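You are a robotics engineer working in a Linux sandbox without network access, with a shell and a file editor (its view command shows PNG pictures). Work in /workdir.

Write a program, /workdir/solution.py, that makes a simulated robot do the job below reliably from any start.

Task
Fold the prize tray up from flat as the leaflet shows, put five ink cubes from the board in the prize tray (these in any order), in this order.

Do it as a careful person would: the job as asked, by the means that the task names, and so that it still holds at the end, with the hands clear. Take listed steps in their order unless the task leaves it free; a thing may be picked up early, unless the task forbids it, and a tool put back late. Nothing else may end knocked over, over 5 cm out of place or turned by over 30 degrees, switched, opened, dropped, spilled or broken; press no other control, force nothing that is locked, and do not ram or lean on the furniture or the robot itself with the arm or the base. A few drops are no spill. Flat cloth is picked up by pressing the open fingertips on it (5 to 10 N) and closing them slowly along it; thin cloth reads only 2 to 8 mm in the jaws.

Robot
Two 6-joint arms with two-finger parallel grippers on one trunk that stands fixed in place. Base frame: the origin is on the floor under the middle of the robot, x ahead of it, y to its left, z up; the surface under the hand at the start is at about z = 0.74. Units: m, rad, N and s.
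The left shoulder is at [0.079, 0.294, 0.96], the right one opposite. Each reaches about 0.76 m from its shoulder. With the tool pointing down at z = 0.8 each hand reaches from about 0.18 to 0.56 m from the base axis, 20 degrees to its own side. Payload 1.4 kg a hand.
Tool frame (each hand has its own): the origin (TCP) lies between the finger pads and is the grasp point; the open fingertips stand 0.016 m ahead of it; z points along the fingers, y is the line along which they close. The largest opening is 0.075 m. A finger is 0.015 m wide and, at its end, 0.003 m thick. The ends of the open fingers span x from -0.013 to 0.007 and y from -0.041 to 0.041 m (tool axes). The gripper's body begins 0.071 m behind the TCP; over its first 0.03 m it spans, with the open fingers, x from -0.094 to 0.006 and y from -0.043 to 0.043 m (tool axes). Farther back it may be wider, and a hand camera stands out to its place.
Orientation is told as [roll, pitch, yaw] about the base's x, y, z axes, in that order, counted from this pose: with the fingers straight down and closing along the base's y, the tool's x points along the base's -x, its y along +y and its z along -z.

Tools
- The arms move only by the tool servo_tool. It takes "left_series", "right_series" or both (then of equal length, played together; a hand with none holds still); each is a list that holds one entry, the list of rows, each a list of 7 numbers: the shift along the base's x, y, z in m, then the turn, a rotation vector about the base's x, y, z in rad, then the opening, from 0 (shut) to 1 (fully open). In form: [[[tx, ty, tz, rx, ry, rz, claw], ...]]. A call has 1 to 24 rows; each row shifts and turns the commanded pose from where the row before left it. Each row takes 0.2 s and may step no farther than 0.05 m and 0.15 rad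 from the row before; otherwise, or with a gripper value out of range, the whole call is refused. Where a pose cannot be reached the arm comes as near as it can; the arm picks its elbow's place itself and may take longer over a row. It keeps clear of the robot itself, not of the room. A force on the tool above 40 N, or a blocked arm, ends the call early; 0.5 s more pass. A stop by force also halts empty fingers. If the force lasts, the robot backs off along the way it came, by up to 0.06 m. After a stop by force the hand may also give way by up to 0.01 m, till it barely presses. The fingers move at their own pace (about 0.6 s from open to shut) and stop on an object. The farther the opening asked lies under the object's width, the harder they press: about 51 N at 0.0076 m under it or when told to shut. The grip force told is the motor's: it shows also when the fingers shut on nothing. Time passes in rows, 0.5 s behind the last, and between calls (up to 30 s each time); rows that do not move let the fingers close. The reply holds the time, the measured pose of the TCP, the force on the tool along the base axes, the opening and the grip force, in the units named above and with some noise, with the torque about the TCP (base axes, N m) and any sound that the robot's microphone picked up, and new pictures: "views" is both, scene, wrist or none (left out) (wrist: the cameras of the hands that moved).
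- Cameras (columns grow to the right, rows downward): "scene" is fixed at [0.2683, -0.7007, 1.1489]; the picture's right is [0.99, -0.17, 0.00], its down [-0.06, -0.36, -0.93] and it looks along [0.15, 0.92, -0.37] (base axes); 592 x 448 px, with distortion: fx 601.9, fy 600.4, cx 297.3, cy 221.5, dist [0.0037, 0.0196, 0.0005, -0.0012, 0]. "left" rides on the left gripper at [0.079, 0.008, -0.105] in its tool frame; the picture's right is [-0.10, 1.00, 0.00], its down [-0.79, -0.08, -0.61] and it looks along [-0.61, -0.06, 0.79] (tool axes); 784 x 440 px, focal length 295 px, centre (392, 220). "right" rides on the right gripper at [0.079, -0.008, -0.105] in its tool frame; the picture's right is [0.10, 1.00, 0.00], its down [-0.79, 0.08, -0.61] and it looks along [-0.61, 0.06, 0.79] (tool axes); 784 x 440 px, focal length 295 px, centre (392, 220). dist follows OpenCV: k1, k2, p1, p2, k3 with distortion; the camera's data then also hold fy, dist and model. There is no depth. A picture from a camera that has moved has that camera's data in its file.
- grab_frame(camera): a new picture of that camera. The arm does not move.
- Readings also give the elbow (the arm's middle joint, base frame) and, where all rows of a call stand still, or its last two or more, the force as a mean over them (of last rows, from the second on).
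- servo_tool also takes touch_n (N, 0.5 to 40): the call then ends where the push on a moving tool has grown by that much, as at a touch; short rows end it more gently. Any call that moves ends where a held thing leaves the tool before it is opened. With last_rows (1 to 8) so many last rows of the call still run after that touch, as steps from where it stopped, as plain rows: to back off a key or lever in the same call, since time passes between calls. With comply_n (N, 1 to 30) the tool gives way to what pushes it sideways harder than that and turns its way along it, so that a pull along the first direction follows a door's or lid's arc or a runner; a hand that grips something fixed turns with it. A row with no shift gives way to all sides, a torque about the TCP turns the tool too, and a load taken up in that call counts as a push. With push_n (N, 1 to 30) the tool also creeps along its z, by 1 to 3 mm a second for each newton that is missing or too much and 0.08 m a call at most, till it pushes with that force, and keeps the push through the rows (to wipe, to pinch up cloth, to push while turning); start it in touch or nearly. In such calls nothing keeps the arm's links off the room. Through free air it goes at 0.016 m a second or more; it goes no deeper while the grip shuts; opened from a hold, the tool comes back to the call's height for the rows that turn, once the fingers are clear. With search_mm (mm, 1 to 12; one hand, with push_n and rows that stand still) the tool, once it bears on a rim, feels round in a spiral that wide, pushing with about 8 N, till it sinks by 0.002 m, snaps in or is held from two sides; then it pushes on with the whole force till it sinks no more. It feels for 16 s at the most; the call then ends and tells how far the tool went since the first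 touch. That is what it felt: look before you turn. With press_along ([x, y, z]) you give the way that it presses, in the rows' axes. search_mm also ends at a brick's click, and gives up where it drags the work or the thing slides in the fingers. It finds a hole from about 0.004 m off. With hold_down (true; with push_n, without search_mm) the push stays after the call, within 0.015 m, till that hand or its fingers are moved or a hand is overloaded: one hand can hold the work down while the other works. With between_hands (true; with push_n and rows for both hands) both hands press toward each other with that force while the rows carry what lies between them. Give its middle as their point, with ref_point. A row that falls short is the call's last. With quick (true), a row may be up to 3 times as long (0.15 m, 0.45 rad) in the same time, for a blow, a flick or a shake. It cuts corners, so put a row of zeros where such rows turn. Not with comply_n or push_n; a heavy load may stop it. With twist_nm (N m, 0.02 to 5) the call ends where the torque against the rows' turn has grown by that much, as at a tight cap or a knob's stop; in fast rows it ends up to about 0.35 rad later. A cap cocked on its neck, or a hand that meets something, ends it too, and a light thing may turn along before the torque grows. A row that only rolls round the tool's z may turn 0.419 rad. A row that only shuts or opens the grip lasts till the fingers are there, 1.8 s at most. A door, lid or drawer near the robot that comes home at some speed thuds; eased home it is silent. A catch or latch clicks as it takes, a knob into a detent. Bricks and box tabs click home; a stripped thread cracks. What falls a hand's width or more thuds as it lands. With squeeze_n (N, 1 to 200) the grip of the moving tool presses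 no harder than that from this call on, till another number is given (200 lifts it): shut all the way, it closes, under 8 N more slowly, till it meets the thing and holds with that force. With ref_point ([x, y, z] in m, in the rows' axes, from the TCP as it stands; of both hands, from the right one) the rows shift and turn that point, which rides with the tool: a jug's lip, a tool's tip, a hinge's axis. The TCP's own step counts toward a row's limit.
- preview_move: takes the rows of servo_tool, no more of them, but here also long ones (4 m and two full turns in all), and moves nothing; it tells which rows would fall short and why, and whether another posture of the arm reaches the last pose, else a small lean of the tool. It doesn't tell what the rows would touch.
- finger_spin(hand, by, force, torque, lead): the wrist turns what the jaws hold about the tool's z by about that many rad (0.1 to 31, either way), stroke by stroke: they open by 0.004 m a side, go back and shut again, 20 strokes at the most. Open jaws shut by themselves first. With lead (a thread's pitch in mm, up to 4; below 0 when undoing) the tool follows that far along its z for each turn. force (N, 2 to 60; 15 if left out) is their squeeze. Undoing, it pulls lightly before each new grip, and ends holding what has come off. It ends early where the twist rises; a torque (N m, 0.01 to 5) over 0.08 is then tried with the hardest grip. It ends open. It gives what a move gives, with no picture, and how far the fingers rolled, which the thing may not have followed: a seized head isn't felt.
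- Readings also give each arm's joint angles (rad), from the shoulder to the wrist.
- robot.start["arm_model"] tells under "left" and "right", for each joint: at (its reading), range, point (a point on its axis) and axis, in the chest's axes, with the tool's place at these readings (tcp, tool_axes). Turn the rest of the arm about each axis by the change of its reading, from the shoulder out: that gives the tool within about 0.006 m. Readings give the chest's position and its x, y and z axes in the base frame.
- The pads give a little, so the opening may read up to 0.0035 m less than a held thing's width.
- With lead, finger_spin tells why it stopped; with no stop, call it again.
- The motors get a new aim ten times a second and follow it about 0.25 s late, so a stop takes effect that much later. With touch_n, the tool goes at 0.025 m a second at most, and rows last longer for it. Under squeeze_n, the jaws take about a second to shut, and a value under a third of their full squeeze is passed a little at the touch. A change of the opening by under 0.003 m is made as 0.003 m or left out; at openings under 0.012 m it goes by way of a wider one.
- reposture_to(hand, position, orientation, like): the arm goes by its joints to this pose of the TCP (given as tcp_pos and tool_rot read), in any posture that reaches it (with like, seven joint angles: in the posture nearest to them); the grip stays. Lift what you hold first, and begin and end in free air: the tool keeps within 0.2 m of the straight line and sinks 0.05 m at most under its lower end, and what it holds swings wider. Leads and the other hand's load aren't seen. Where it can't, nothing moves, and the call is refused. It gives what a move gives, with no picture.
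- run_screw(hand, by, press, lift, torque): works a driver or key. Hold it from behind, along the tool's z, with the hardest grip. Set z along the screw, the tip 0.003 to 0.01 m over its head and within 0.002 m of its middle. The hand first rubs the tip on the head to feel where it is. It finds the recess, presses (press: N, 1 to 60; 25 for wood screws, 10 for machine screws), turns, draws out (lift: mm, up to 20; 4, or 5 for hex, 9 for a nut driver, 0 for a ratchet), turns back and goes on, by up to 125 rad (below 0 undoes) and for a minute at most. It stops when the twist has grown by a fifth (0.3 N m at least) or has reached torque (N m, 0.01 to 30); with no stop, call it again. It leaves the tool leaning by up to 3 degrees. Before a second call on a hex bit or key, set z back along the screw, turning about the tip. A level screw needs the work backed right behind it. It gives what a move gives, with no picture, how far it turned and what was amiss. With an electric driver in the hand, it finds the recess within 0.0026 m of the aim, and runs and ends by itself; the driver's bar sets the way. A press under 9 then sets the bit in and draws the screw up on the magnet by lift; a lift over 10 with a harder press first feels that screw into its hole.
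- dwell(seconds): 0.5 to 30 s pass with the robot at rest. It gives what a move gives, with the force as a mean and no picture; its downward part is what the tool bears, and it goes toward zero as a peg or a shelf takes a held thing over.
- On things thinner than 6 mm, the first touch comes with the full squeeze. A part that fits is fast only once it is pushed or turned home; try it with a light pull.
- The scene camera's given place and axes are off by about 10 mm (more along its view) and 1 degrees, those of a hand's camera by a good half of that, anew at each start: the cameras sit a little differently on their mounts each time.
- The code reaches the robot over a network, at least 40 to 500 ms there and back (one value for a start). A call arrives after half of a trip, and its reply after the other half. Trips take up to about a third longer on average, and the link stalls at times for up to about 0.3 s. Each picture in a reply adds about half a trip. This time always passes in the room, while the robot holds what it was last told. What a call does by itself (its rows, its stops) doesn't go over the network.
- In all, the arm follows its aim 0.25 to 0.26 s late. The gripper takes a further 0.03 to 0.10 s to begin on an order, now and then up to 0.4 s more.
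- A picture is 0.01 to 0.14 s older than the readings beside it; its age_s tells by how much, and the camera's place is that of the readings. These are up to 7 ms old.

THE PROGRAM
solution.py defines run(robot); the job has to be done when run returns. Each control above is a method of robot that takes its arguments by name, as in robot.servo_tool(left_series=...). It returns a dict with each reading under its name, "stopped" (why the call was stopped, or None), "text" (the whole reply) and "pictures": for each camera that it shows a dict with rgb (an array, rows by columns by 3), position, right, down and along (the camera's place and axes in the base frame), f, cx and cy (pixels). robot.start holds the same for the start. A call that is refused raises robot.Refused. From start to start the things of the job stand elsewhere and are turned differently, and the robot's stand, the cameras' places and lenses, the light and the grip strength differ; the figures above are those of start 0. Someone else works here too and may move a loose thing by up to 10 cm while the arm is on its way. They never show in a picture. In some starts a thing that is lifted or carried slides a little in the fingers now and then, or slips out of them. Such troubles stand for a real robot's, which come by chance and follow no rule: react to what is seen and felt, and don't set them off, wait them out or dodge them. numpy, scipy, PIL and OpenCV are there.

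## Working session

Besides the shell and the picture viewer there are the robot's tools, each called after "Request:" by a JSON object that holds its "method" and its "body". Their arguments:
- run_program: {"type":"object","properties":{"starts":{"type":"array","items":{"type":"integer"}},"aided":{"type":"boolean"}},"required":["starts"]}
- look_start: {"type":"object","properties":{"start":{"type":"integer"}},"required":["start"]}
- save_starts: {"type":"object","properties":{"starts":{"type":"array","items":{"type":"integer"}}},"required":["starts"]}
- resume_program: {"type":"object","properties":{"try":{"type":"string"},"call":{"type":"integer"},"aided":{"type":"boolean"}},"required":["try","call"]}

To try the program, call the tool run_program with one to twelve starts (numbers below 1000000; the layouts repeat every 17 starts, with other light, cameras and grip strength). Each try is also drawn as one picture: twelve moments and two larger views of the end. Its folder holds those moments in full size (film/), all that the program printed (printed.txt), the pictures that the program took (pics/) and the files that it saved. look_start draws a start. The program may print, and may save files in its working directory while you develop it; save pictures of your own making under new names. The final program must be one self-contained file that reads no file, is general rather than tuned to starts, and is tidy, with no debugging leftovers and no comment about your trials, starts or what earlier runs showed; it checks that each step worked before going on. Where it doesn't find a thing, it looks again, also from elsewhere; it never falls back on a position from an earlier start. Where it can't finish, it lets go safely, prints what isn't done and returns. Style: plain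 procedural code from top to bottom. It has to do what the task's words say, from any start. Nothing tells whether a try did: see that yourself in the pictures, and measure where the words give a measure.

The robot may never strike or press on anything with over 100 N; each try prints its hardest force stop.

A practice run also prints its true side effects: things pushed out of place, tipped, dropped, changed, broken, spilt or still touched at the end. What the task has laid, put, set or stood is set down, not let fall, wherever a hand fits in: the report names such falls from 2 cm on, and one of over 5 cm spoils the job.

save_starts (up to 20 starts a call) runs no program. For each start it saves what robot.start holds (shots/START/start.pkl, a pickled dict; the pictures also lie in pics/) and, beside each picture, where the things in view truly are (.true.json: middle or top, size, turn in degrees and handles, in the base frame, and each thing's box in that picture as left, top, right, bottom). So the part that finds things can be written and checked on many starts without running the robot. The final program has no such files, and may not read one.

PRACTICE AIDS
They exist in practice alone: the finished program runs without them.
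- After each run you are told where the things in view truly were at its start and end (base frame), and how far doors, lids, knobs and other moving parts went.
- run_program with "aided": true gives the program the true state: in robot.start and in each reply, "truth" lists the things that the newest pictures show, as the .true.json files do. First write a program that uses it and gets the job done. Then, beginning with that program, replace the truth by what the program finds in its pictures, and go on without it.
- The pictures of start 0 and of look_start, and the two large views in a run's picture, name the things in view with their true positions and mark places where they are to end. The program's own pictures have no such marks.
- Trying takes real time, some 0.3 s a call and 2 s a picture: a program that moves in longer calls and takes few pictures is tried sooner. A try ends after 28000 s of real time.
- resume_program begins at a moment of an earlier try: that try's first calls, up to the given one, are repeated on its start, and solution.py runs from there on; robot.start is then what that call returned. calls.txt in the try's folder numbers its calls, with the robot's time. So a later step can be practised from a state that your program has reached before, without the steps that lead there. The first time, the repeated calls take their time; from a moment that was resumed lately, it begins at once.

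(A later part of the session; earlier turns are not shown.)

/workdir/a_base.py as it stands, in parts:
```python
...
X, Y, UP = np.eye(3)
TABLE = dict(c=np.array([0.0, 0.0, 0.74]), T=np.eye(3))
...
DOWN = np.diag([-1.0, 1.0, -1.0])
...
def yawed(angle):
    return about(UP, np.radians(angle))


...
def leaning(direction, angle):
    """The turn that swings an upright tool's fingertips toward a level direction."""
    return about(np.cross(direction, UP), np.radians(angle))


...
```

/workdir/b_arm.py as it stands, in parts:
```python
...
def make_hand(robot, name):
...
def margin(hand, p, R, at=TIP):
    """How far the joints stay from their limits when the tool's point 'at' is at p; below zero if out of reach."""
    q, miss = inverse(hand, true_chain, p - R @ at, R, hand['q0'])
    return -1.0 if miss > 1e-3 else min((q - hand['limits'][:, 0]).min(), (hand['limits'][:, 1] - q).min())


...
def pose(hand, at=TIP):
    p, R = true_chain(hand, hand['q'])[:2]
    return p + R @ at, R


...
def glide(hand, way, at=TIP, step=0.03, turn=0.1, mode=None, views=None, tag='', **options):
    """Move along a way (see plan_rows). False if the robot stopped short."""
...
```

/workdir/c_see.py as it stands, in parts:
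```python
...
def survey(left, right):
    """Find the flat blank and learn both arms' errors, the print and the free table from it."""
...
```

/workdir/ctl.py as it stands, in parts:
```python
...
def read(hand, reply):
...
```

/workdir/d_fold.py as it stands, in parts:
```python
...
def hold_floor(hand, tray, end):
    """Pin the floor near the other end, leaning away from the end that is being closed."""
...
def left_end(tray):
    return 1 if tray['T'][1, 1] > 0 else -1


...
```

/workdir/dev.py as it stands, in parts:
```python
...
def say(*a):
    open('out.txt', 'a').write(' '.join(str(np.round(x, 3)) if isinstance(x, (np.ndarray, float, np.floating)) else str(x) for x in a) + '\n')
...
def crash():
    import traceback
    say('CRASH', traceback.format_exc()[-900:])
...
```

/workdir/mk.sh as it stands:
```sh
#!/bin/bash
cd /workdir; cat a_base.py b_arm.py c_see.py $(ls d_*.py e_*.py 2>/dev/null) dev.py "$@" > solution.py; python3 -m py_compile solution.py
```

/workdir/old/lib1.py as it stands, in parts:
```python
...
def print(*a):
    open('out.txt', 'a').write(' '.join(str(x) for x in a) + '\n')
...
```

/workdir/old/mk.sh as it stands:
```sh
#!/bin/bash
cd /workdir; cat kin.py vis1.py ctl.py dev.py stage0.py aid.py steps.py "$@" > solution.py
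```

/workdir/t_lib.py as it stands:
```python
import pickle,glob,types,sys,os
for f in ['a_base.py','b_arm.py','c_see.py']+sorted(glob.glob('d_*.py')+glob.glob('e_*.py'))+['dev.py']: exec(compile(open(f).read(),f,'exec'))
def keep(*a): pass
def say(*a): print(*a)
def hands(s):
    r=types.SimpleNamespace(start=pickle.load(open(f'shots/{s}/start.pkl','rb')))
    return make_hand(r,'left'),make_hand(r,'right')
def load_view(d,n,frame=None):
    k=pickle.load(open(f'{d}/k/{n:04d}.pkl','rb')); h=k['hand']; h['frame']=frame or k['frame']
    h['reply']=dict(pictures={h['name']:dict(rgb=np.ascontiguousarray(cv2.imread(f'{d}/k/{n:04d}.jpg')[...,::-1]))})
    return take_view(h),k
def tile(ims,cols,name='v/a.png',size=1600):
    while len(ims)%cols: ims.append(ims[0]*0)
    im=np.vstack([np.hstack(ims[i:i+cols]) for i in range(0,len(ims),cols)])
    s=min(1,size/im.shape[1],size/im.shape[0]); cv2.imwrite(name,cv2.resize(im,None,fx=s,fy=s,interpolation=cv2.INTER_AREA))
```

View /workdir/v/a.png

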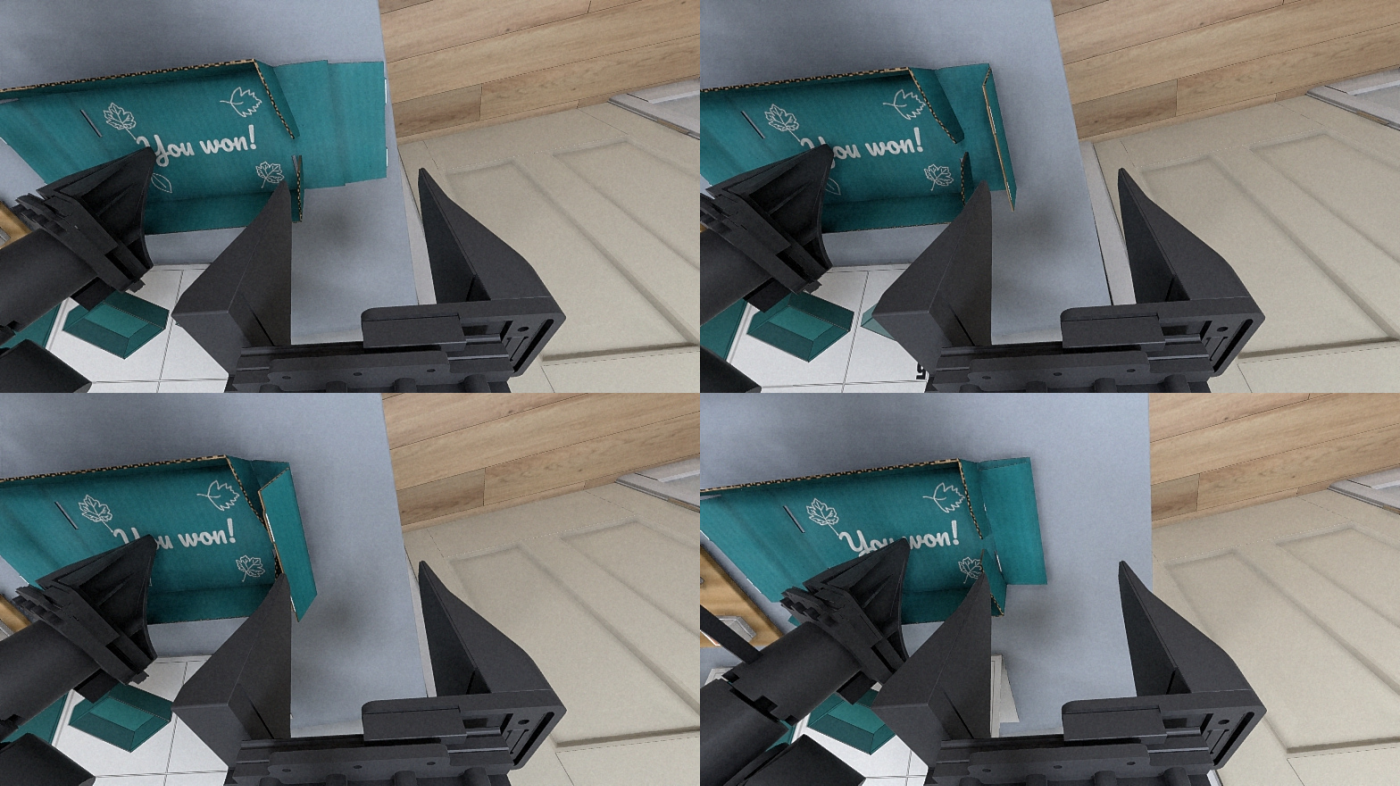

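```bash
cd /workdir && cat > x4.py <<'E'
def run(robot):
    try:
        L, R = make_hand(robot, 'left'), make_hand(robot, 'right')
        tray = survey(L, R)
        def show(tag):
            r = L['reply']; say(tag, np.round(r['right_wrist_force']), np.round(np.array(r['right_tcp_pos']) * 1000, 1))
        def wiggle(tag, n=4):
            for i in range(n):
                glide(L, [(pose(L)[0] + 0.01 * (-1) ** i * UP,), ()]); show(tag)
        end = left_end(tray)
        hold_floor(R, tray, end); say(R['reply']['text'][:600])
        wiggle('plain', 6)
        for kw in (dict(push_n=15, press_along=[0, 0, -1]), dict(push_n=22, press_along=[0, 0, -1])):
            try:
                r = robot.servo_tool(right_series=[[[0] * 7] * 3], hold_down=True, **kw); say(r['text'][:900])
            except Exception as e: say('refused', e)
            wiggle(str(kw))
            robot.dwell(seconds=20); wiggle('after dwell', 2)
    except Exception: crash()
E
./mk.sh x4.py; f(){ awk "/STATE walls/{p=1} p" runs/055_start$1/out.txt | grep -v "^ \|^CRASH\|^$\|ear \| up \| start " | sed -E 's/STOP stopped in row ([0-9]+) \((left|right) hand\): (.{22}).*\|/STOP\1 \3 |/; s/ l at / /' | cut -c1-175; }; f 16
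```

```text
STATE walls call 225 real 395 cpu 18
-- settle [0.385 0.135 0.74 ] 0.035 0.938
229 wall gripped 64,2,17 e -2,2,-4 F -2,1,1 w1.2  | 379,131,-91 bw:82 fw:80 
230 carried 4 74,11,19 e -2,2,-2 F -2,1,2 w1.2  | 390,139,-90 t1 bw:81 fw:80 
231 let go 80,11,66 e -1,0,-3 F -2,0,-3 w30.4  | 390,139,-90 bw:81 fw:80 
233 == 390,139,-90 bw:81 fw:80 
235 == 390,139,-90 bw:81 fw:80 
240 hold 26 r at 0,-51,0 e 0,1,-1 F 1,0,18 w0.0  | 390,139,-90 bw:81 fw:80 
STATE held1_240 call 240 real 419 cpu 19
248 == 390,139,-90 bw:81 fw:76 lfe:76 
255 == 390,139,-90 bw:75 fw:75 lbe:75 lfe:76 
STATE ears1_255 call 255 real 454 cpu 20
261 LIFT v2 rest -0.2 end x0 w63.5 g5 rolled 36 -12,135,31 e -2,-4,-3 F -5,5,18 w45.3  | 390,139,-90 bw:83 fw:81 lbe:138 lfe:100 liw:5 
264 == 390,139,-90 bw:82 fw:81 lbe:80 lfe:76 liw:(5) 
270 LIFT v3 rest 4.4 end x0 w64.8 g3 rolled 36 -15,142,35 e -5,6,1 F -7,7,16 w45.9  | 390,139,-90 bw:90 fw:84 lbe:112 lfe:90 liw:8 
273 == 390,139,-90 bw:82 fw:81 lbe:80 lfe:76 liw:(8) 
279 LIFT v0 rest 8.6 end x0 w63.9 g8 rolled 36 -12,140,34 e -5,4,1 F -6,7,15 w42.5  | 390,139,-90 bw:90 fw:84 lbe:115 lfe:89 liw:9 
282 == 390,139,-90 bw:82 fw:81 lbe:80 lfe:76 liw:(9) 
288 LIFT v1 rest 9.8 end x0 w64.8 g4 rolled 36 -14,141,35 e -6,5,2 F -6,8,18 w45.0  | 390,139,-90 bw:91 fw:84 lbe:109 lfe:89 liw:10 
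291 == 390,139,-90 bw:82 fw:81 lbe:80 lfe:76 liw:(10) 
297 LIFT v2 rest 11.8 end x0 w64.2 g7 rolled 36 -14,139,34 e -2,4,1 F -4,8,16 w42.8  | 390,139,-90 bw:91 fw:84 lbe:118 lfe:95 liw:46 lwt:16 
300 == 390,139,-90 bw:82 fw:81 lbe:80 lfe:76 liw:(19) lwt:(3) 
306 LIFT v3 rest 21.6 end x-0 w65.4 g6 rolled 36 -12,132,35 e -5,4,3 F -2,5,15 w41.8  | 390,140,-90 bw:91 fw:83 lbe:123 lfe:96 liw:59 low:3 lwt:17 
309 == 390,140,-90 bw:82 fw:81 lbe:80 lfe:76 liw:(30) lwt:(3) 
314 LIFT v0 rest 33.2 end x-0 w58.6 g4 rolled 36 -13,131,31 e -4,7,2 F 0,1,0 w30.4 STOP6 the held thing left th | 392,121,-89 bw:84 fw:82 lbe:87 lfe:79 liw:62 lwt:8 
317 == 392,118,-89 bw:80 fw:81 lbe:80 lfe:76 liw:(42) lwt:(4) 
323 top 1 -10,133,18 e 0,-1,-0 F -1,2,23 w21.1  | 392,118,-89 bw:80 fw:81 lbe:80 lfe:76 liw:78 lwt:14 
324 top 9 -10,129,20 e -0,-1,-0 F 0,1,22 w19.2  | 392,118,-89 bw:80 fw:81 lbe:80 lfe:77 liw:57 lwt:51 
325 top 16 -10,130,19 e -1,4,-1 F 3,1,19 w6.5  | 392,118,-89 bw:80 fw:81 lbe:81 lfe:77 liw:34 lwt:83 
328 == 392,117,-89 bw:80 fw:81 lbe:80 lfe:76 liw:40 lwt:(50) 
STATE curl1_328 call 328 real 604 cpu 26
332 gripped -0,143,25 e -0,-0,-1 F -0,-0,0 w1.5  | 391,117,-89 bw:80 fw:81 lbe:80 lfe:76 liw:42 lwt:49 
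333 raised 30 -2,134,47 e -2,2,-1 F -3,2,-1 w1.5  | 391,118,-88 t1 bw:80 fw:81 lbe:80 lfe:76 liw:31 low:25 lwt:45 
334 raised 55 -1,119,63 e -1,3,0 F -6,4,-2 w1.5  | 391,118,-88 t1 bw:80 fw:78 lbe:80 lfe:79 liw:20 low:52 lwt:34 
335 raised 70 -0,106,69 e -0,2,1 F -2,3,-1 w1.5  | 392,118,-89 t1 bw:79 fw:77 lbe:84 lfe:84 liw:13 low:69 lwt:26 
336 raised 80 0,96,71 e 0,1,1 F -4,4,-1 w1.5  | 392,118,-89 t1 bw:79 fw:77 lbe:87 lfe:87 liw:8 low:80 lwt:22 
337 raised 45 2,119,59 e 2,-1,2 F 4,-1,0 w1.5  | 392,117,-89 t1 bw:79 fw:77 lbe:80 lfe:76 liw:22 low:49 lwt:40 
338 away 4,112,117 e 2,-7,-2 F 5,-2,1 w50.2  | 392,117,-89 bw:79 fw:77 lbe:80 lfe:76 liw:25 low:(49) lwt:40 
340 == 392,117,-89 bw:79 fw:77 lbe:80 lfe:(76) liw:25 low:(49) lwt:40  SEEN w 79 80 [-1: e -2 0 o 0 c 0] [+1: e 77 81 o 30 c 82]
343 tuck 42 34 0,133,55 e 0,1,-1 F 3,2,-0 w32.5  | 392,117,-89 bw:79 fw:76 lbe:80 lfe:77 liw:40 low:50 lwt:64 
344 tuck 24 35 -0,113,59 e -0,-1,2 F 5,1,-0 w32.5  | 392,117,-89 bw:78 fw:77 lbe:92 lfe:99 liw:39 low:71 lwt:62 
345 tuck 10 35 -0,98,58 e -0,-1,2 F 3,3,0 w32.5  | 392,117,-89 bw:80 fw:80 lbe:100 lfe:106 liw:40 low:79 lwt:61 
346 tuck 7 33 -0,85,58 e -0,-6,6 F -5,1,4 w29.5  | 392,117,-89 bw:86 fw:87 lbe:117 lfe:124 liw:41 low:92 lwt:60 
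347 tuck 6 26 0,83,59 e 0,-7,17 F -3,2,14 w26.4  | 392,117,-89 bw:85 fw:87 lbe:106 lfe:121 liw:69 low:92 lwt:36 
348 tuck 4 20 0,86,57 e 0,-6,21 F 1,-2,26 w25.4  | 392,117,-89 bw:85 fw:88 lbe:101 lfe:118 liw:82 low:91 lwt:27 
351 shut 9 -1,101,15 e -1,8,-15 F 1,-1,4 w6.2  | 393,123,-90 bw:84 fw:86 lbe:90 lfe:90 liw:113 low:90 lwt:67 
352 slid -1,100,13 e -1,7,-11 F -1,1,16 w6.2  | 393,123,-90 bw:84 fw:86 lbe:90 lfe:90 liw:112 low:90 lwt:68 
353 slid -1,101,3 e -1,8,-9 F -1,0,20 w6.2  | 393,123,-90 bw:84 fw:86 lbe:90 lfe:90 liw:105 low:90 lwt:76 
357 shut 7 -3,98,31 e -3,5,1 F -1,2,-0 w6.2  | 393,123,-90 t2 bw:84 fw:84 lbe:90 lfe:90 liw:114 low:90 lwt:66 
358 slid -3,93,24 e -3,0,-0 F 0,1,8 w6.2  | 393,117,-90 bw:84 fw:84 lbe:90 lfe:90 liw:114 low:90 lwt:66 
359 slid -3,93,19 e -3,-0,7 F -1,2,14 w6.2  | 394,117,-90 bw:84 fw:84 lbe:90 lfe:90 liw:108 low:90 lwt:72 
362 shut 11 1,96,34 e 1,4,4 F -3,1,2 w5.9  | 395,119,-90 t1 bw:84 fw:84 lbe:90 lfe:90 liw:115 low:90 lwt:65 
363 slid 2,96,27 e 2,3,3 F 2,-1,15 w6.2  | 397,118,-90 bw:84 fw:84 lbe:90 lfe:90 liw:114 low:90 lwt:66 
364 slid 2,95,20 e 2,3,8 F 2,0,20 w6.2  | 397,118,-90 bw:84 fw:84 lbe:90 lfe:90 liw:100 low:90 lwt:80 
368 shut 9 -0,92,34 e -0,-1,4 F 1,1,6 w6.2  | 401,116,-90 bw:84 fw:84 lbe:90 lfe:90 liw:102 low:90 lwt:78 
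369 slid -1,92,31 e -1,-1,7 F 2,-1,17 w6.5  heard: click, click | 401,116,-90 bw:87 fw:87 lbe:90 lfe:90 liw:93 low:90 lwt:88 
370 slid -1,92,18 e -1,-1,6 F 1,-2,18 w6.5  | 401,114,-90 bw:87 fw:87 lbe:90 lfe:90 liw:89 low:90 lwt:92 
372 away -3,97,91 e 5,3,1 F 0,1,-2 w35.7  | 401,112,-90 bw:87 fw:87 lbe:90 lfe:90 liw:89 low:89 lwt:90 
374 == 401,112,-90 bw:87 fw:87 lbe:90 lfe:(90) liw:89 low:89 lwt:90  SEEN w 90 89 [-1: e -2 0 o 0 c 0] [+1: e 84 84 o 90 c 8]
STATE end1 call 376 real 684 cpu 28
-- settle [0.385 0.135 0.74 ] 0.003 -179.248
380 wall gripped 65,-1,21 e 0,-2,-0 F -2,1,0 w1.2  | 401,112,-90 bw:87 fw:87 lbe:90 lfe:90 liw:89 low:89 lwt:90 
381 carried 21 -26,-36,23 e 45,-62,2 F 6,-4,-2 w1.2  | 392,136,165 t1 bw:87 fw:87 lbe:90 lfe:90 liw:89 low:89 lwt:90 
382 carried 21 -74,23,21 e -2,-3,-0 F 1,-1,0 w1.2  | 390,130,90 bw:87 fw:87 lbe:90 lfe:90 liw:89 low:89 lwt:90 
383 let go -75,23,72 e 1,-1,1 F 1,1,-1 w30.4  | 390,130,90 bw:87 fw:87 lbe:90 lfe:90 liw:89 low:89 lwt:90 
385 == 390,130,90 bw:87 fw:87 lbe:(90) lfe:90 liw:89 low:(89) lwt:90  SEEN w 90 78 [-1: e -2 0 o 0 c 0] [+1: e 89 89 o 89 c 179]
387 == 390,130,90 bw:87 fw:87 lbe:(90) lfe:(90) liw:89 low:(89) lwt:90  SEEN w 90 78 [-1: e -2 -1 o -2 c 4] [+1: e 89 89 o 89 c 179]
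391 hold 26 r at -0,52,1 e -0,0,-1 F -3,-0,20 w0.0  | 390,131,90 bw:87 fw:87 lbe:90 lfe:90 liw:89 low:89 lwt:90 
STATE held-1_391 call 391 real 713 cpu 29
399 == 390,131,90 bw:87 fw:87 lbe:90 lfe:90 liw:89 low:89 lwt:90 rfe:76  SEEN w 90 78 [-1: e 74 0 o -2 c 6] [+1: e 89 89 o 89 c 179]
407 == 390,131,90 bw:88 fw:87 lbe:90 lfe:90 liw:89 low:89 lwt:90 rbe:76 rfe:76  SEEN w 90 78 [-1: e 78 76 o 0 c 2] [+1: e 89 89 o 89 c 179]
STATE ears-1_407 call 407 real 752 cpu 30
416 LIFT v1 rest 0.6 end x0 w54.6 g14 rolled 36 16,-134,30 e 1,8,-1 F 1,-4,19 w40.6  | 390,131,90 bw:(88) fw:(87) lbe:90 lfe:90 liw:89 low:89 lwt:90 rbe:102 rfe:(76) riw:5 
419 == 391,131,90 bw:92 fw:92 lbe:90 lfe:90 liw:89 low:89 lwt:90 rbe:76 rfe:76 riw:(5) 
425 LIFT v2 rest 5.2 end x0 w63.2 g8 rolled 36 11,-143,34 e 2,-6,0 F 4,-7,16 w43.7  | 391,131,90 bw:(92) fw:(92) lbe:90 lfe:90 liw:89 low:89 lwt:90 rbe:77 rfe:(76) riw:7 
428 == 391,131,90 bw:91 fw:92 lbe:90 lfe:90 liw:89 low:89 lwt:90 rbe:76 rfe:84 riw:(7) 
434 LIFT v3 rest 5.7 end x0 w63.2 g8 rolled 36 11,-142,34 e 2,-5,1 F 3,-7,14 w44.3  | 391,131,90 bw:(91) fw:(92) lbe:90 lfe:90 liw:89 low:89 lwt:90 rbe:78 rfe:(84) riw:8 
437 == 391,131,90 bw:91 fw:92 lbe:90 lfe:90 liw:89 low:89 lwt:90 rbe:76 rfe:76 riw:(8) 
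443 LIFT v0 rest 7.8 end x0 w65.4 g4 rolled 36 10,-141,35 e 2,-6,1 F 3,-6,17 w43.4  | 391,131,90 bw:(91) fw:(92) lbe:90 lfe:90 liw:89 low:89 lwt:90 rbe:78 rfe:(76) riw:9 
446 == 391,131,90 bw:91 fw:92 lbe:90 lfe:90 liw:89 low:89 lwt:90 rbe:76 rfe:76 riw:(9) 
452 LIFT v1 rest 9.2 end x0 w64.8 g3 rolled 36 11,-143,36 e 2,-8,3 F 3,-6,16 w45.0  | 391,131,90 bw:(91) fw:(92) lbe:90 lfe:90 liw:89 low:89 lwt:90 rbe:76 rfe:(76) riw:11 
455 == 391,131,90 bw:91 fw:92 lbe:90 lfe:90 liw:89 low:89 lwt:90 rbe:76 rfe:76 riw:(11) 
460 LIFT v2 rest 11.1 end x0 w64.2 g9 rolled 36 12,-142,36 e 2,-7,3 F 2,-6,16 w44.6  | 391,131,90 bw:(91) fw:(92) lbe:90 lfe:90 liw:89 low:89 lwt:90 rbe:77 rfe:(76) riw:34 row
463 == 391,131,90 bw:90 fw:92 lbe:90 lfe:90 liw:89 low:89 lwt:90 rbe:76 rfe:76 riw:(13) row:(5)  SEEN w 94 94 [-1: e 78 78 o 2 c 6] [+1: e 89 89 o 89 c 179]
469 LIFT v3 rest 13.2 end x0 w63.5 g10 rolled 36 8,-139,37 e 2,-5,4 F 4,-6,18 w45.0  | 391,131,90 bw:(90) fw:(92) lbe:90 lfe:90 liw:89 low:89 lwt:90 rbe:76 rfe:(76) riw:13 
472 == 391,131,90 bw:90 fw:92 lbe:90 lfe:90 liw:89 low:89 lwt:90 rbe:76 rfe:76 riw:(13)  SEEN w 93 93 [-1: e 77 77 o 2 c 6] [+1: e 89 89 o 89 c 179]
477 LIFT v0 rest 14.1 end x0 w63.2 g9 rolled 36 10,-144,35 e 1,-9,2 F 4,-8,15 w42.5  | 391,131,90 bw:(90) fw:(92) lbe:90 lfe:90 liw:89 low:89 lwt:90 rbe:76 rfe:(76) riw:36 row
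480 == 391,131,90 bw:90 fw:91 lbe:90 lfe:90 liw:89 low:89 lwt:90 rbe:76 rfe:76 riw:(15) row:(5)  SEEN w 93 93 [-1: e 77 77 o 2 c 8] [+1: e 89 89 o 89 c 179]
486 LIFT v1 rest 16.1 end x0 w55.2 g9 rolled 36 11,-147,31 e 1,-7,-1 F 5,-7,14 w36.0  | 391,131,90 bw:(90) fw:(91) lbe:90 lfe:90 liw:89 low:89 lwt:90 rbe:76 rfe:(76) riw:44 rw
489 == 391,131,90 bw:90 fw:89 lbe:90 lfe:90 liw:89 low:89 lwt:90 rbe:76 rfe:76 riw:(17) 
495 LIFT v2 rest 18.3 end x0 w65.4 g8 rolled 36 10,-139,36 e 3,-7,4 F 5,-9,18 w40.0  | 391,131,90 bw:(90) fw:(89) lbe:90 lfe:90 liw:89 low:89 lwt:90 rbe:76 rfe:(76) riw:50 rwt
498 == 391,131,90 bw:90 fw:92 lbe:90 lfe:90 liw:89 low:89 lwt:90 rbe:76 rfe:85 riw:(21) 
504 LIFT v3 rest 22.4 end x0 w64.5 g2 rolled 36 11,-138,35 e 2,-7,4 F 2,-7,15 w38.7  | 391,131,90 bw:(90) fw:(92) lbe:90 lfe:90 liw:89 low:89 lwt:90 rbe:79 rfe:(85) riw:57 row
507 == 391,131,90 bw:91 fw:92 lbe:90 lfe:90 liw:89 low:89 lwt:90 rbe:76 rfe:84 riw:(27) row:(4) 
513 LIFT v0 rest 29.1 end x0 w60.8 g8 rolled 36 11,-132,33 e 1,-3,3 F 2,-5,15 w31.9  | 391,131,90 bw:(91) fw:(92) lbe:90 lfe:90 liw:89 low:89 lwt:90 rbe:82 rfe:(84) riw:72 row
516 == 391,131,90 bw:92 fw:92 lbe:90 lfe:90 liw:89 low:89 lwt:90 rbe:76 rfe:76 riw:(34) row:(5) rwt:(3) 
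522 LIFT v1 rest 37.4 end x0 w61.7 g0 rolled 26 15,-128,35 e -0,-6,7 F 1,-3,22 w33.2  | 391,131,90 bw:(92) fw:(92) lbe:90 lfe:90 liw:89 low:89 lwt:90 rbe:82 rfe:(76) riw:77 rw
525 == 391,131,90 bw:92 fw:92 lbe:90 lfe:90 liw:89 low:89 lwt:90 rbe:76 rfe:72 riw:(38) rwt:(3) 
531 LIFT v2 rest 41.0 end x0 w62.0 g0 rolled 19 23,-120,24 e 0,4,-2 F -2,-0,18 w36.3  | 391,131,90 bw:(92) fw:(92) lbe:90 lfe:90 liw:89 low:89 lwt:90 rbe:111 rfe:(72) riw:91 r
534 == 391,131,90 bw:92 fw:92 lbe:90 lfe:90 liw:89 low:89 lwt:90 rbe:76 rfe:76 riw:(45) rwt:(4) 
540 top 1 9,-134,18 e -0,1,-0 F -3,-1,23 w19.2  | 391,131,90 bw:(92) fw:(92) lbe:90 lfe:90 liw:89 low:89 lwt:90 rbe:76 rfe:(76) riw:79 rwt:11 
541 top 9 9,-130,19 e -0,1,-0 F 1,-1,23 w16.7  | 391,131,90 bw:(92) fw:(92) lbe:90 lfe:90 liw:89 low:89 lwt:90 rbe:76 rfe:(76) riw:64 rwt:49 
542 top 16 9,-127,19 e -1,0,-1 F -0,-0,22 w10.5  | 391,131,90 bw:(92) fw:(92) lbe:90 lfe:90 liw:89 low:89 lwt:90 rbe:76 rfe:(76) riw:25 rwt:96 
545 == 391,131,90 bw:91 fw:92 lbe:90 lfe:90 liw:89 low:89 lwt:90 rbe:(76) rfe:76 riw:45 rwt:(46) 
STATE curl-1_545 call 545 real 1067 cpu 41
549 gripped 4,-145,22 e 4,-1,-3 F 2,-1,1 w1.2  | 391,131,90 bw:(91) fw:(92) lbe:90 lfe:90 liw:89 low:89 lwt:90 rbe:76 rfe:(76) riw:46 rwt:44 
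550 raised 30 1,-133,45 e 1,-2,-3 F 3,-1,-4 w1.2  | 392,132,90 bw:(91) fw:(92) lbe:90 lfe:90 liw:89 low:89 lwt:90 rbe:78 rfe:(76) riw:32 row:29 rwt:42 
551 raised 55 1,-116,62 e 1,1,-1 F 1,-2,-4 w1.2  | 393,132,90 bw:(91) fw:(92) lbe:90 lfe:90 liw:89 low:89 lwt:90 rbe:86 rfe:(76) riw:20 row:59 rwt:26 
552 raised 70 2,-103,66 e 2,1,-2 F 3,-2,-4 w1.2  | 393,132,90 bw:(91) fw:(92) lbe:90 lfe:90 liw:89 low:89 lwt:90 rbe:88 rfe:(76) riw:15 row:75 rwt:18 
553 raised 80 1,-97,68 e 1,-1,-2 F 5,-4,-3 w1.2  | 393,132,90 bw:(91) fw:(92) lbe:90 lfe:90 liw:89 low:89 lwt:90 rbe:89 rfe:(76) riw:12 row:82 rwt:16 
554 raised 45 -2,-116,62 e -2,4,4 F -4,3,-3 w1.2  | 394,132,89 bw:(91) fw:(92) lbe:90 lfe:90 liw:89 low:89 lwt:90 rbe:86 rfe:(76) riw:25 row:60 rwt:25 
555 away -11,-117,125 e -8,-1,3 F -7,2,-1 w50.5  | 394,132,89 bw:87 fw:87 lbe:90 lfe:90 liw:89 low:89 lwt:90 rbe:(86) rfe:(76) riw:29 row:(60) rwt:33 
557 == 394,132,89 bw:87 fw:87 lbe:90 lfe:90 liw:89 low:89 lwt:90 rbe:(86) rfe:83 riw:29 row:(60) rwt:(33)  SEEN w 90 76 [-1: e 84 80 o 30 c 78] [+1: e 89 89 o 89 c 179]
561 tuck 42 34 -1,-134,57 e -1,-2,1 F -3,-3,-1 w32.2  | 394,132,89 bw:(87) fw:(87) lbe:90 lfe:90 liw:89 low:89 lwt:90 rbe:85 rfe:(83) riw:44 row:52 rwt:52 
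562 tuck 24 35 -1,-114,57 e -1,0,0 F -3,-2,0 w32.2  | 394,132,89 bw:(87) fw:(87) lbe:(90) lfe:90 liw:89 low:89 lwt:90 rbe:87 rfe:87 riw:48 row:66 rwt:59 
563 tuck 10 35 0,-100,57 e 0,-1,1 F -4,-2,0 w32.5  | 394,132,89 bw:(87) fw:(87) lbe:(90) lfe:90 liw:89 low:89 lwt:90 rbe:88 rfe:88 riw:51 row:71 rwt:59 
564 tuck 7 33 1,-90,53 e 1,1,1 F 4,-2,2 w29.5  | 394,132,89 bw:(87) fw:(87) lbe:(90) lfe:90 liw:89 low:89 lwt:90 rbe:89 rfe:89 riw:63 row:81 rwt:60 
565 tuck 6 26 1,-88,43 e 1,2,1 F 6,-3,2 w23.9  | 394,132,89 bw:(87) fw:(87) lbe:(90) lfe:90 liw:89 low:89 lwt:90 rbe:89 rfe:89 riw:72 row:87 rwt:72 
566 tuck 4 20 1,-93,35 e 1,-0,-1 F 1,0,4 w15.2  | 394,132,89 bw:(87) fw:(87) lbe:(90) lfe:90 liw:89 low:89 lwt:90 rbe:90 rfe:90 riw:77 row:89 rwt:87 
569 shut 9 1,-93,32 e 1,-1,2 F 1,-0,-1 w10.2  | 394,132,89 bw:(87) fw:(87) lbe:(90) lfe:90 liw:89 low:89 lwt:90 rbe:90 rfe:90 riw:86 row:90 rwt:81 
570 slid 1,-93,30 e 1,-0,6 F -1,0,12 w10.2  | 394,132,89 bw:(87) fw:(87) lbe:(90) lfe:90 liw:89 low:89 lwt:90 rbe:90 rfe:90 riw:86 row:90 rwt:81 
571 slid 6,-94,4 e 6,-1,-8 F 1,-0,9 w8.7  | 394,132,89 bw:(87) fw:(87) lbe:(90) lfe:90 liw:89 low:89 lwt:90 rbe:90 rfe:90 riw:105 row:90 rwt:73 
575 shut 7 -1,-95,39 e -1,-2,9 F 0,1,6 w6.2  | 394,132,89 bw:(87) fw:(87) lbe:(90) lfe:90 liw:89 low:89 lwt:90 rbe:90 rfe:90 riw:109 row:90 rwt:72 
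576 slid -1,-95,31 e -1,-3,7 F -1,-0,12 w6.5  heard: click, click | 394,132,89 bw:(87) fw:(87) lbe:(90) lfe:90 liw:89 low:89 lwt:90 rbe:90 rfe:90 riw:92 row:90 rwt:89 
577 slid -1,-95,12 e -1,-2,-0 F -2,0,9 w6.5  | 394,132,89 bw:(87) fw:(87) lbe:(90) lfe:90 liw:89 low:89 lwt:90 rbe:90 rfe:90 riw:91 row:90 rwt:90 
579 away -7,-91,94 e -6,1,4 F -0,-1,-2 w35.3  | 394,132,89 bw:(87) fw:89 lbe:90 lfe:90 liw:89 low:89 lwt:90 rbe:(90) rfe:(90) riw:91 row:89 rwt:88 
581 == 394,132,89 bw:89 fw:89 lbe:90 lfe:90 liw:89 low:89 lwt:90 rbe:(90) rfe:(90) riw:91 row:(89) rwt:88  SEEN w 91 92 [-1: e 83 123 o 90 c 6] [+1: e 89 89 o 89 c 179]
STATE end2 call 583 real 1142 cpu 42
```

Request:
{"method": "run_program", "body": {"starts": [3], "aided": true}}

```text
start 3: the program ran to its end; ended at 134 s after 44 calls; force stops 0; side effects: prize tray is still touched; picture: runs/056_start3/film.png
truly, at the start (base frame, m): prize tray middle [0.371, 0.154, 0.741], turned 85.0 degrees; ink cube middle [0.402, -0.154, 0.76], turned 73.0 degrees; prize tray inside top [0.367, 0.154, 0.742], turned 85.0 degrees; ink cube middle [0.308, -0.213, 0.76], turned 74.0 degrees; ink cube middle [0.324, -0.137, 0.76], turned 80.0 degrees; ink cube middle [0.238, -0.158, 0.76], turned 82.0 degrees; ink cube middle [0.386, -0.23, 0.76], turned 81.0 degrees; prize tray left back ear middle [0.276, 0.041, 0.741], turned to 0.0 degrees (shut 90.0, open 0.0); board middle [0.316, -0.175, 0.745], turned 78.0 degrees; prize tray left outer wall middle [0.36, 0.036, 0.741], turned to 0.0 degrees (shut 90.0, open 0.0); prize tray left wall top middle [0.358, 0.012, 0.741], turned to 0.0 degrees (shut 90.0, open 0.0); prize tray left inner wall middle [0.356, -0.012, 0.741], turned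 to 0.0 degrees (shut 90.0, open 0.0); prize tray back wall middle [0.286, 0.162, 0.741], turned to 0.0 degrees (shut 90.0, open 0.0); leaf-stamped t-shirt middle [0.398, -0.406, 0.77], its own corners (two of the hem, then the upper outer ends) [[0.417, -0.358, 0.742], [0.412, -0.423, 0.741], [0.415, -0.49, 0.741], [0.359, -0.344, 0.741]], the middle of its top edge [0.387, -0.459, 0.767], 21% lying open; prize tray left front ear middle [0.443, 0.026, 0.741], turned to 0.0 degrees (shut 90.0, open 0.0); prize tray front wall middle [0.456, 0.146, 0.741], turned to 0.0 degrees (shut 90.0, open 0.0)
truly, at the end (base frame, m): prize tray middle [0.371, 0.155, 0.741], turned 85.0 degrees; ink cube middle [0.402, -0.154, 0.76], turned 73.0 degrees; prize tray inside top [0.367, 0.156, 0.742], turned 85.0 degrees; ink cube middle [0.308, -0.213, 0.76], turned 74.0 degrees; ink cube middle [0.324, -0.137, 0.76], turned 80.0 degrees; ink cube middle [0.238, -0.158, 0.76], turned 82.0 degrees; ink cube middle [0.386, -0.23, 0.76], turned 81.0 degrees; prize tray left outer wall middle [0.361, 0.038, 0.741], turned to 0.0 degrees (shut 90.0, open 0.0); prize tray left wall top middle [0.359, 0.014, 0.741], turned to -0.0 degrees (shut 90.0, open 0.0); prize tray front wall middle [0.457, 0.147, 0.741], turned to 0.0 degrees (shut 90.0, open 0.0); prize tray back wall middle [0.286, 0.163, 0.741], turned to 0.0 degrees (shut 90.0, open 0.0); prize tray left front ear middle [0.444, 0.027, 0.741], turned to 0.0 degrees (shut 90.0, open 0.0); prize tray left back ear middle [0.277, 0.042, 0.741], turned to 0.0 degrees (shut 90.0, open 0.0); prize tray left inner wall middle [0.356, -0.01, 0.741], turned to -0.0 degrees (shut 90.0, open 0.0); prize tray right outer wall middle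 [0.382, 0.273, 0.741], turned to 0.0 degrees (shut 90.0, open 0.0); prize tray right front ear middle [0.466, 0.268, 0.741], turned to 0.0 degrees (shut 90.0, open 0.0)
truly, parts that move: prize tray left back ear turns from 90 (shut) to 0 (open) degrees: 0 at the start, 0 to 0 on the way, 0 at the end; prize tray left outer wall turns from 90 (shut) to 0 (open) degrees: 0 at the start, 0 to 0 on the way, 0 at the end; prize tray left wall top turns from 90 (shut) to 0 (open) degrees: 0 at the start, 0 to 0 on the way, -0 at the end; prize tray left inner wall turns from 90 (shut) to 0 (open) degrees: 0 at the start, 0 to 0 on the way, -0 at the end; prize tray back wall turns from 90 (shut) to 0 (open) degrees: 0 at the start, 0 to 0 on the way, 0 at the end; prize tray left front ear turns from 90 (shut) to 0 (open) degrees: 0 at the start, 0 to 0 on the way, 0 at the end; prize tray front wall turns from 90 (shut) to 0 (open) degrees: 0 at the start, 0 to 0 on the way, 0 at the end; prize tray right outer wall turns from 90 (shut) to 0 (open) degrees: 0 at the start, 0 to 0 on the way, 0 at the end
```

```bash
cd /workdir && grep -v "^sight" runs/056_start3/out.txt | grep -v "^left_\|^chest\|elbow\|joint" | cut -c1-260
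```

```text
find 0.753 [-0.044  0.076  0.   ] -14.0
22 hold 26 r at 0,-53,1 e 0,-1,-1 F -0,-4,21 w0.0  | 371,154,85 
time: 70.0
right_tcp_pos: [0.3615, 0.104, 0.7565]
right_tool_rot: [0.459, -0.009, -0.097]
right_wrist_force: [-0.6, -3.5, 20.7]
right_torque: [-0.08, -0.06, -0.01]
right_width: 0.0
right_grip_force: 34.7
righ
plain [ 0. -3. 20.] [361.5 104.  756.5]
plain [-2. -2. 19.] [361.5 104.  756.5]
plain [-2. -2. 20.] [361.5 104.  756.5]
plain [-1. -3. 20.] [361.5 104.  756.5]
plain [-1. -3. 19.] [361.5 104.  756.5]
plain [-2. -2. 19.] [361.5 104.  756.5]
time: 78.0
right_tcp_pos: [0.3616, 0.104, 0.7567]
right_tool_rot: [0.461, -0.009, -0.097]
right_wrist_force: [-0.7, -2.2, 18.6]
right_mean force: [-0.48, -2.08, 18.65]
right_still pressing with: 15
right_torque: [-0.14, -0.03, -0.03]
right_width: 0.0
right_grip_force: 34.6
{'push_n': 15, 'press_along': [0, 0, -1]} [-0. -1. 19.] [361.6 104.1 756.8]
{'push_n': 15, 'press_along': [0, 0, -1]} [ 0. -2. 18.] [361.6 104.1 756.8]
{'push_n': 15, 'press_along': [0, 0, -1]} [-0. -1. 18.] [361.6 104.1 756.8]
{'push_n': 15, 'press_along': [0, 0, -1]} [-0. -2. 19.] [361.6 104.1 756.8]
after dwell [-0. -2. 18.] [361.7 104.3 756.8]
after dwell [-2. -2. 18.] [361.7 104.3 756.8]
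time: 106.7
right_tcp_pos: [0.3617, 0.1043, 0.7563]
right_tool_rot: [0.463, -0.009, -0.098]
right_wrist_force: [-2.9, -4.7, 21.1]
right_mean force: [-2.16, -3.62, 20.17]
right_still pressing with: 22
right_torque: [-0.11, -0.04, -0.07]
right_width: 0.0
right_grip_force: 34.8
{'push_n': 22, 'press_along': [0, 0, -1]} [-3. -5. 22.] [361.7 104.3 756.1]
{'push_n': 22, 'press_along': [0, 0, -1]} [-5. -6. 23.] [361.7 104.3 755.9]
{'push_n': 22, 'press_along': [0, 0, -1]} [-5. -7. 22.] [361.7 104.3 756. ]
{'push_n': 22, 'press_along': [0, 0, -1]} [-4. -6. 23.] [361.7 104.3 756. ]
after dwell [-4. -5. 23.] [362.  104.8 755.9]
after dwell [-4. -6. 22.] [362.  104.8 755.9]
```

```bash
cd /workdir
grep -B3 -A3 "hold 42" runs/055_start11/out.txt | cut -c1-250; ls runs/055_start11/k | tail -4; ls runs/055_start11/film | tail -3; python3 - <<'E'
exec(open('t_lib.py').read())
fs=sorted(glob.glob('runs/055_start11/k/*.jpg'))[-2:]
tile([cv2.imread(f) for f in fs],2,size=1400)
k=pickle.load(open(fs[-1][:-3]+'pkl','rb')); h=k['hand']; h['frame']=TABLE; print(h['name'],np.degrees(h['q']).round(),np.degrees(h['limits']).round().T)
for y in (0.15,0.2,0.235,0.27):
  for yaw in (0,30,60):
    row=[]
    for d in (90,60):
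      D=yawed(d)@X
      row.append([round(float(min(margin(h,np.array([0.37,y,0.002])-k*R[:,2],R) for k in (0,0.07))),2) for R in (leaning(D,l)@yawed(yaw)@DOWN for l in (20,26,32,38,44))])
    print(y,yaw,row)
E
```

```text
413 == 366,305,90 bw:77 fw:82 
STATE walls call 413 real 653 cpu 31
415 == 366,305,90 bw:77 fw:82 
420 hold 42 r at 16,-26,7 e 18,8,10 F 1,-0,1 w0.0 STOP stopped in row 7 (right hand): the arm was blocked; the commanded pose | 366,311,90 bw:77 fw:50 
CRASH Traceback (most recent call last):
  File "solution.py", line 1162, in run
    fold_tray(L, R, tray)
0415.jpg
0415.pkl
0417.jpg
0417.pkl
09_629s.png
10_698s.png
11_806s.png
right [48. 65. 58. 25. 61. 55.] [[-148.  -88.   17.  -88.    2. -118.]
 [ 173.  118.  175.   88.  178.  118.]]
0.15 0 [[0.54, 0.75, 0.9, 1.0, 0.92], [0.76, 0.98, 1.11, 1.15, 1.07]]
0.15 30 [[0.35, 0.63, 0.82, 0.97, 0.94], [0.62, 0.88, 1.08, 1.14, 1.13]]
0.15 60 [[0.32, 0.63, 0.83, 0.99, 0.96], [0.58, 0.85, 1.06, 1.15, 1.14]]
0.2 0 [[-1.0, 0.24, 0.55, 0.74, 0.89], [0.2, 0.62, 0.87, 1.02, 1.06]]
0.2 30 [[-1.0, -1.0, 0.4, 0.65, 0.83], [-1.0, 0.44, 0.75, 0.96, 1.05]]
0.2 60 [[-1.0, -1.0, 0.39, 0.66, 0.85], [-1.0, 0.37, 0.71, 0.94, 1.05]]
0.235 0 [[-1.0, -1.0, -0.07, 0.44, 0.65], [-1.0, 0.11, 0.58, 0.82, 0.96]]
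0.235 30 [[-1.0, -1.0, -1.0, 0.26, 0.56], [-1.0, -1.0, 0.39, 0.71, 0.92]]
0.235 60 [[-1.0, -1.0, -1.0, 0.26, 0.58], [-1.0, -1.0, 0.3, 0.66, 0.88]]
0.27 0 [[-1.0, -1.0, -1.0, -1.0, 0.25], [-1.0, -1.0, -1.0, 0.51, 0.75]]
0.27 30 [[-1.0, -1.0, -1.0, -1.0, -1.0], [-1.0, -1.0, -1.0, 0.29, 0.63]]
0.27 60 [[-1.0, -1.0, -1.0, -1.0, -0.07], [-1.0, -1.0, -1.0, 0.15, 0.58]]
```

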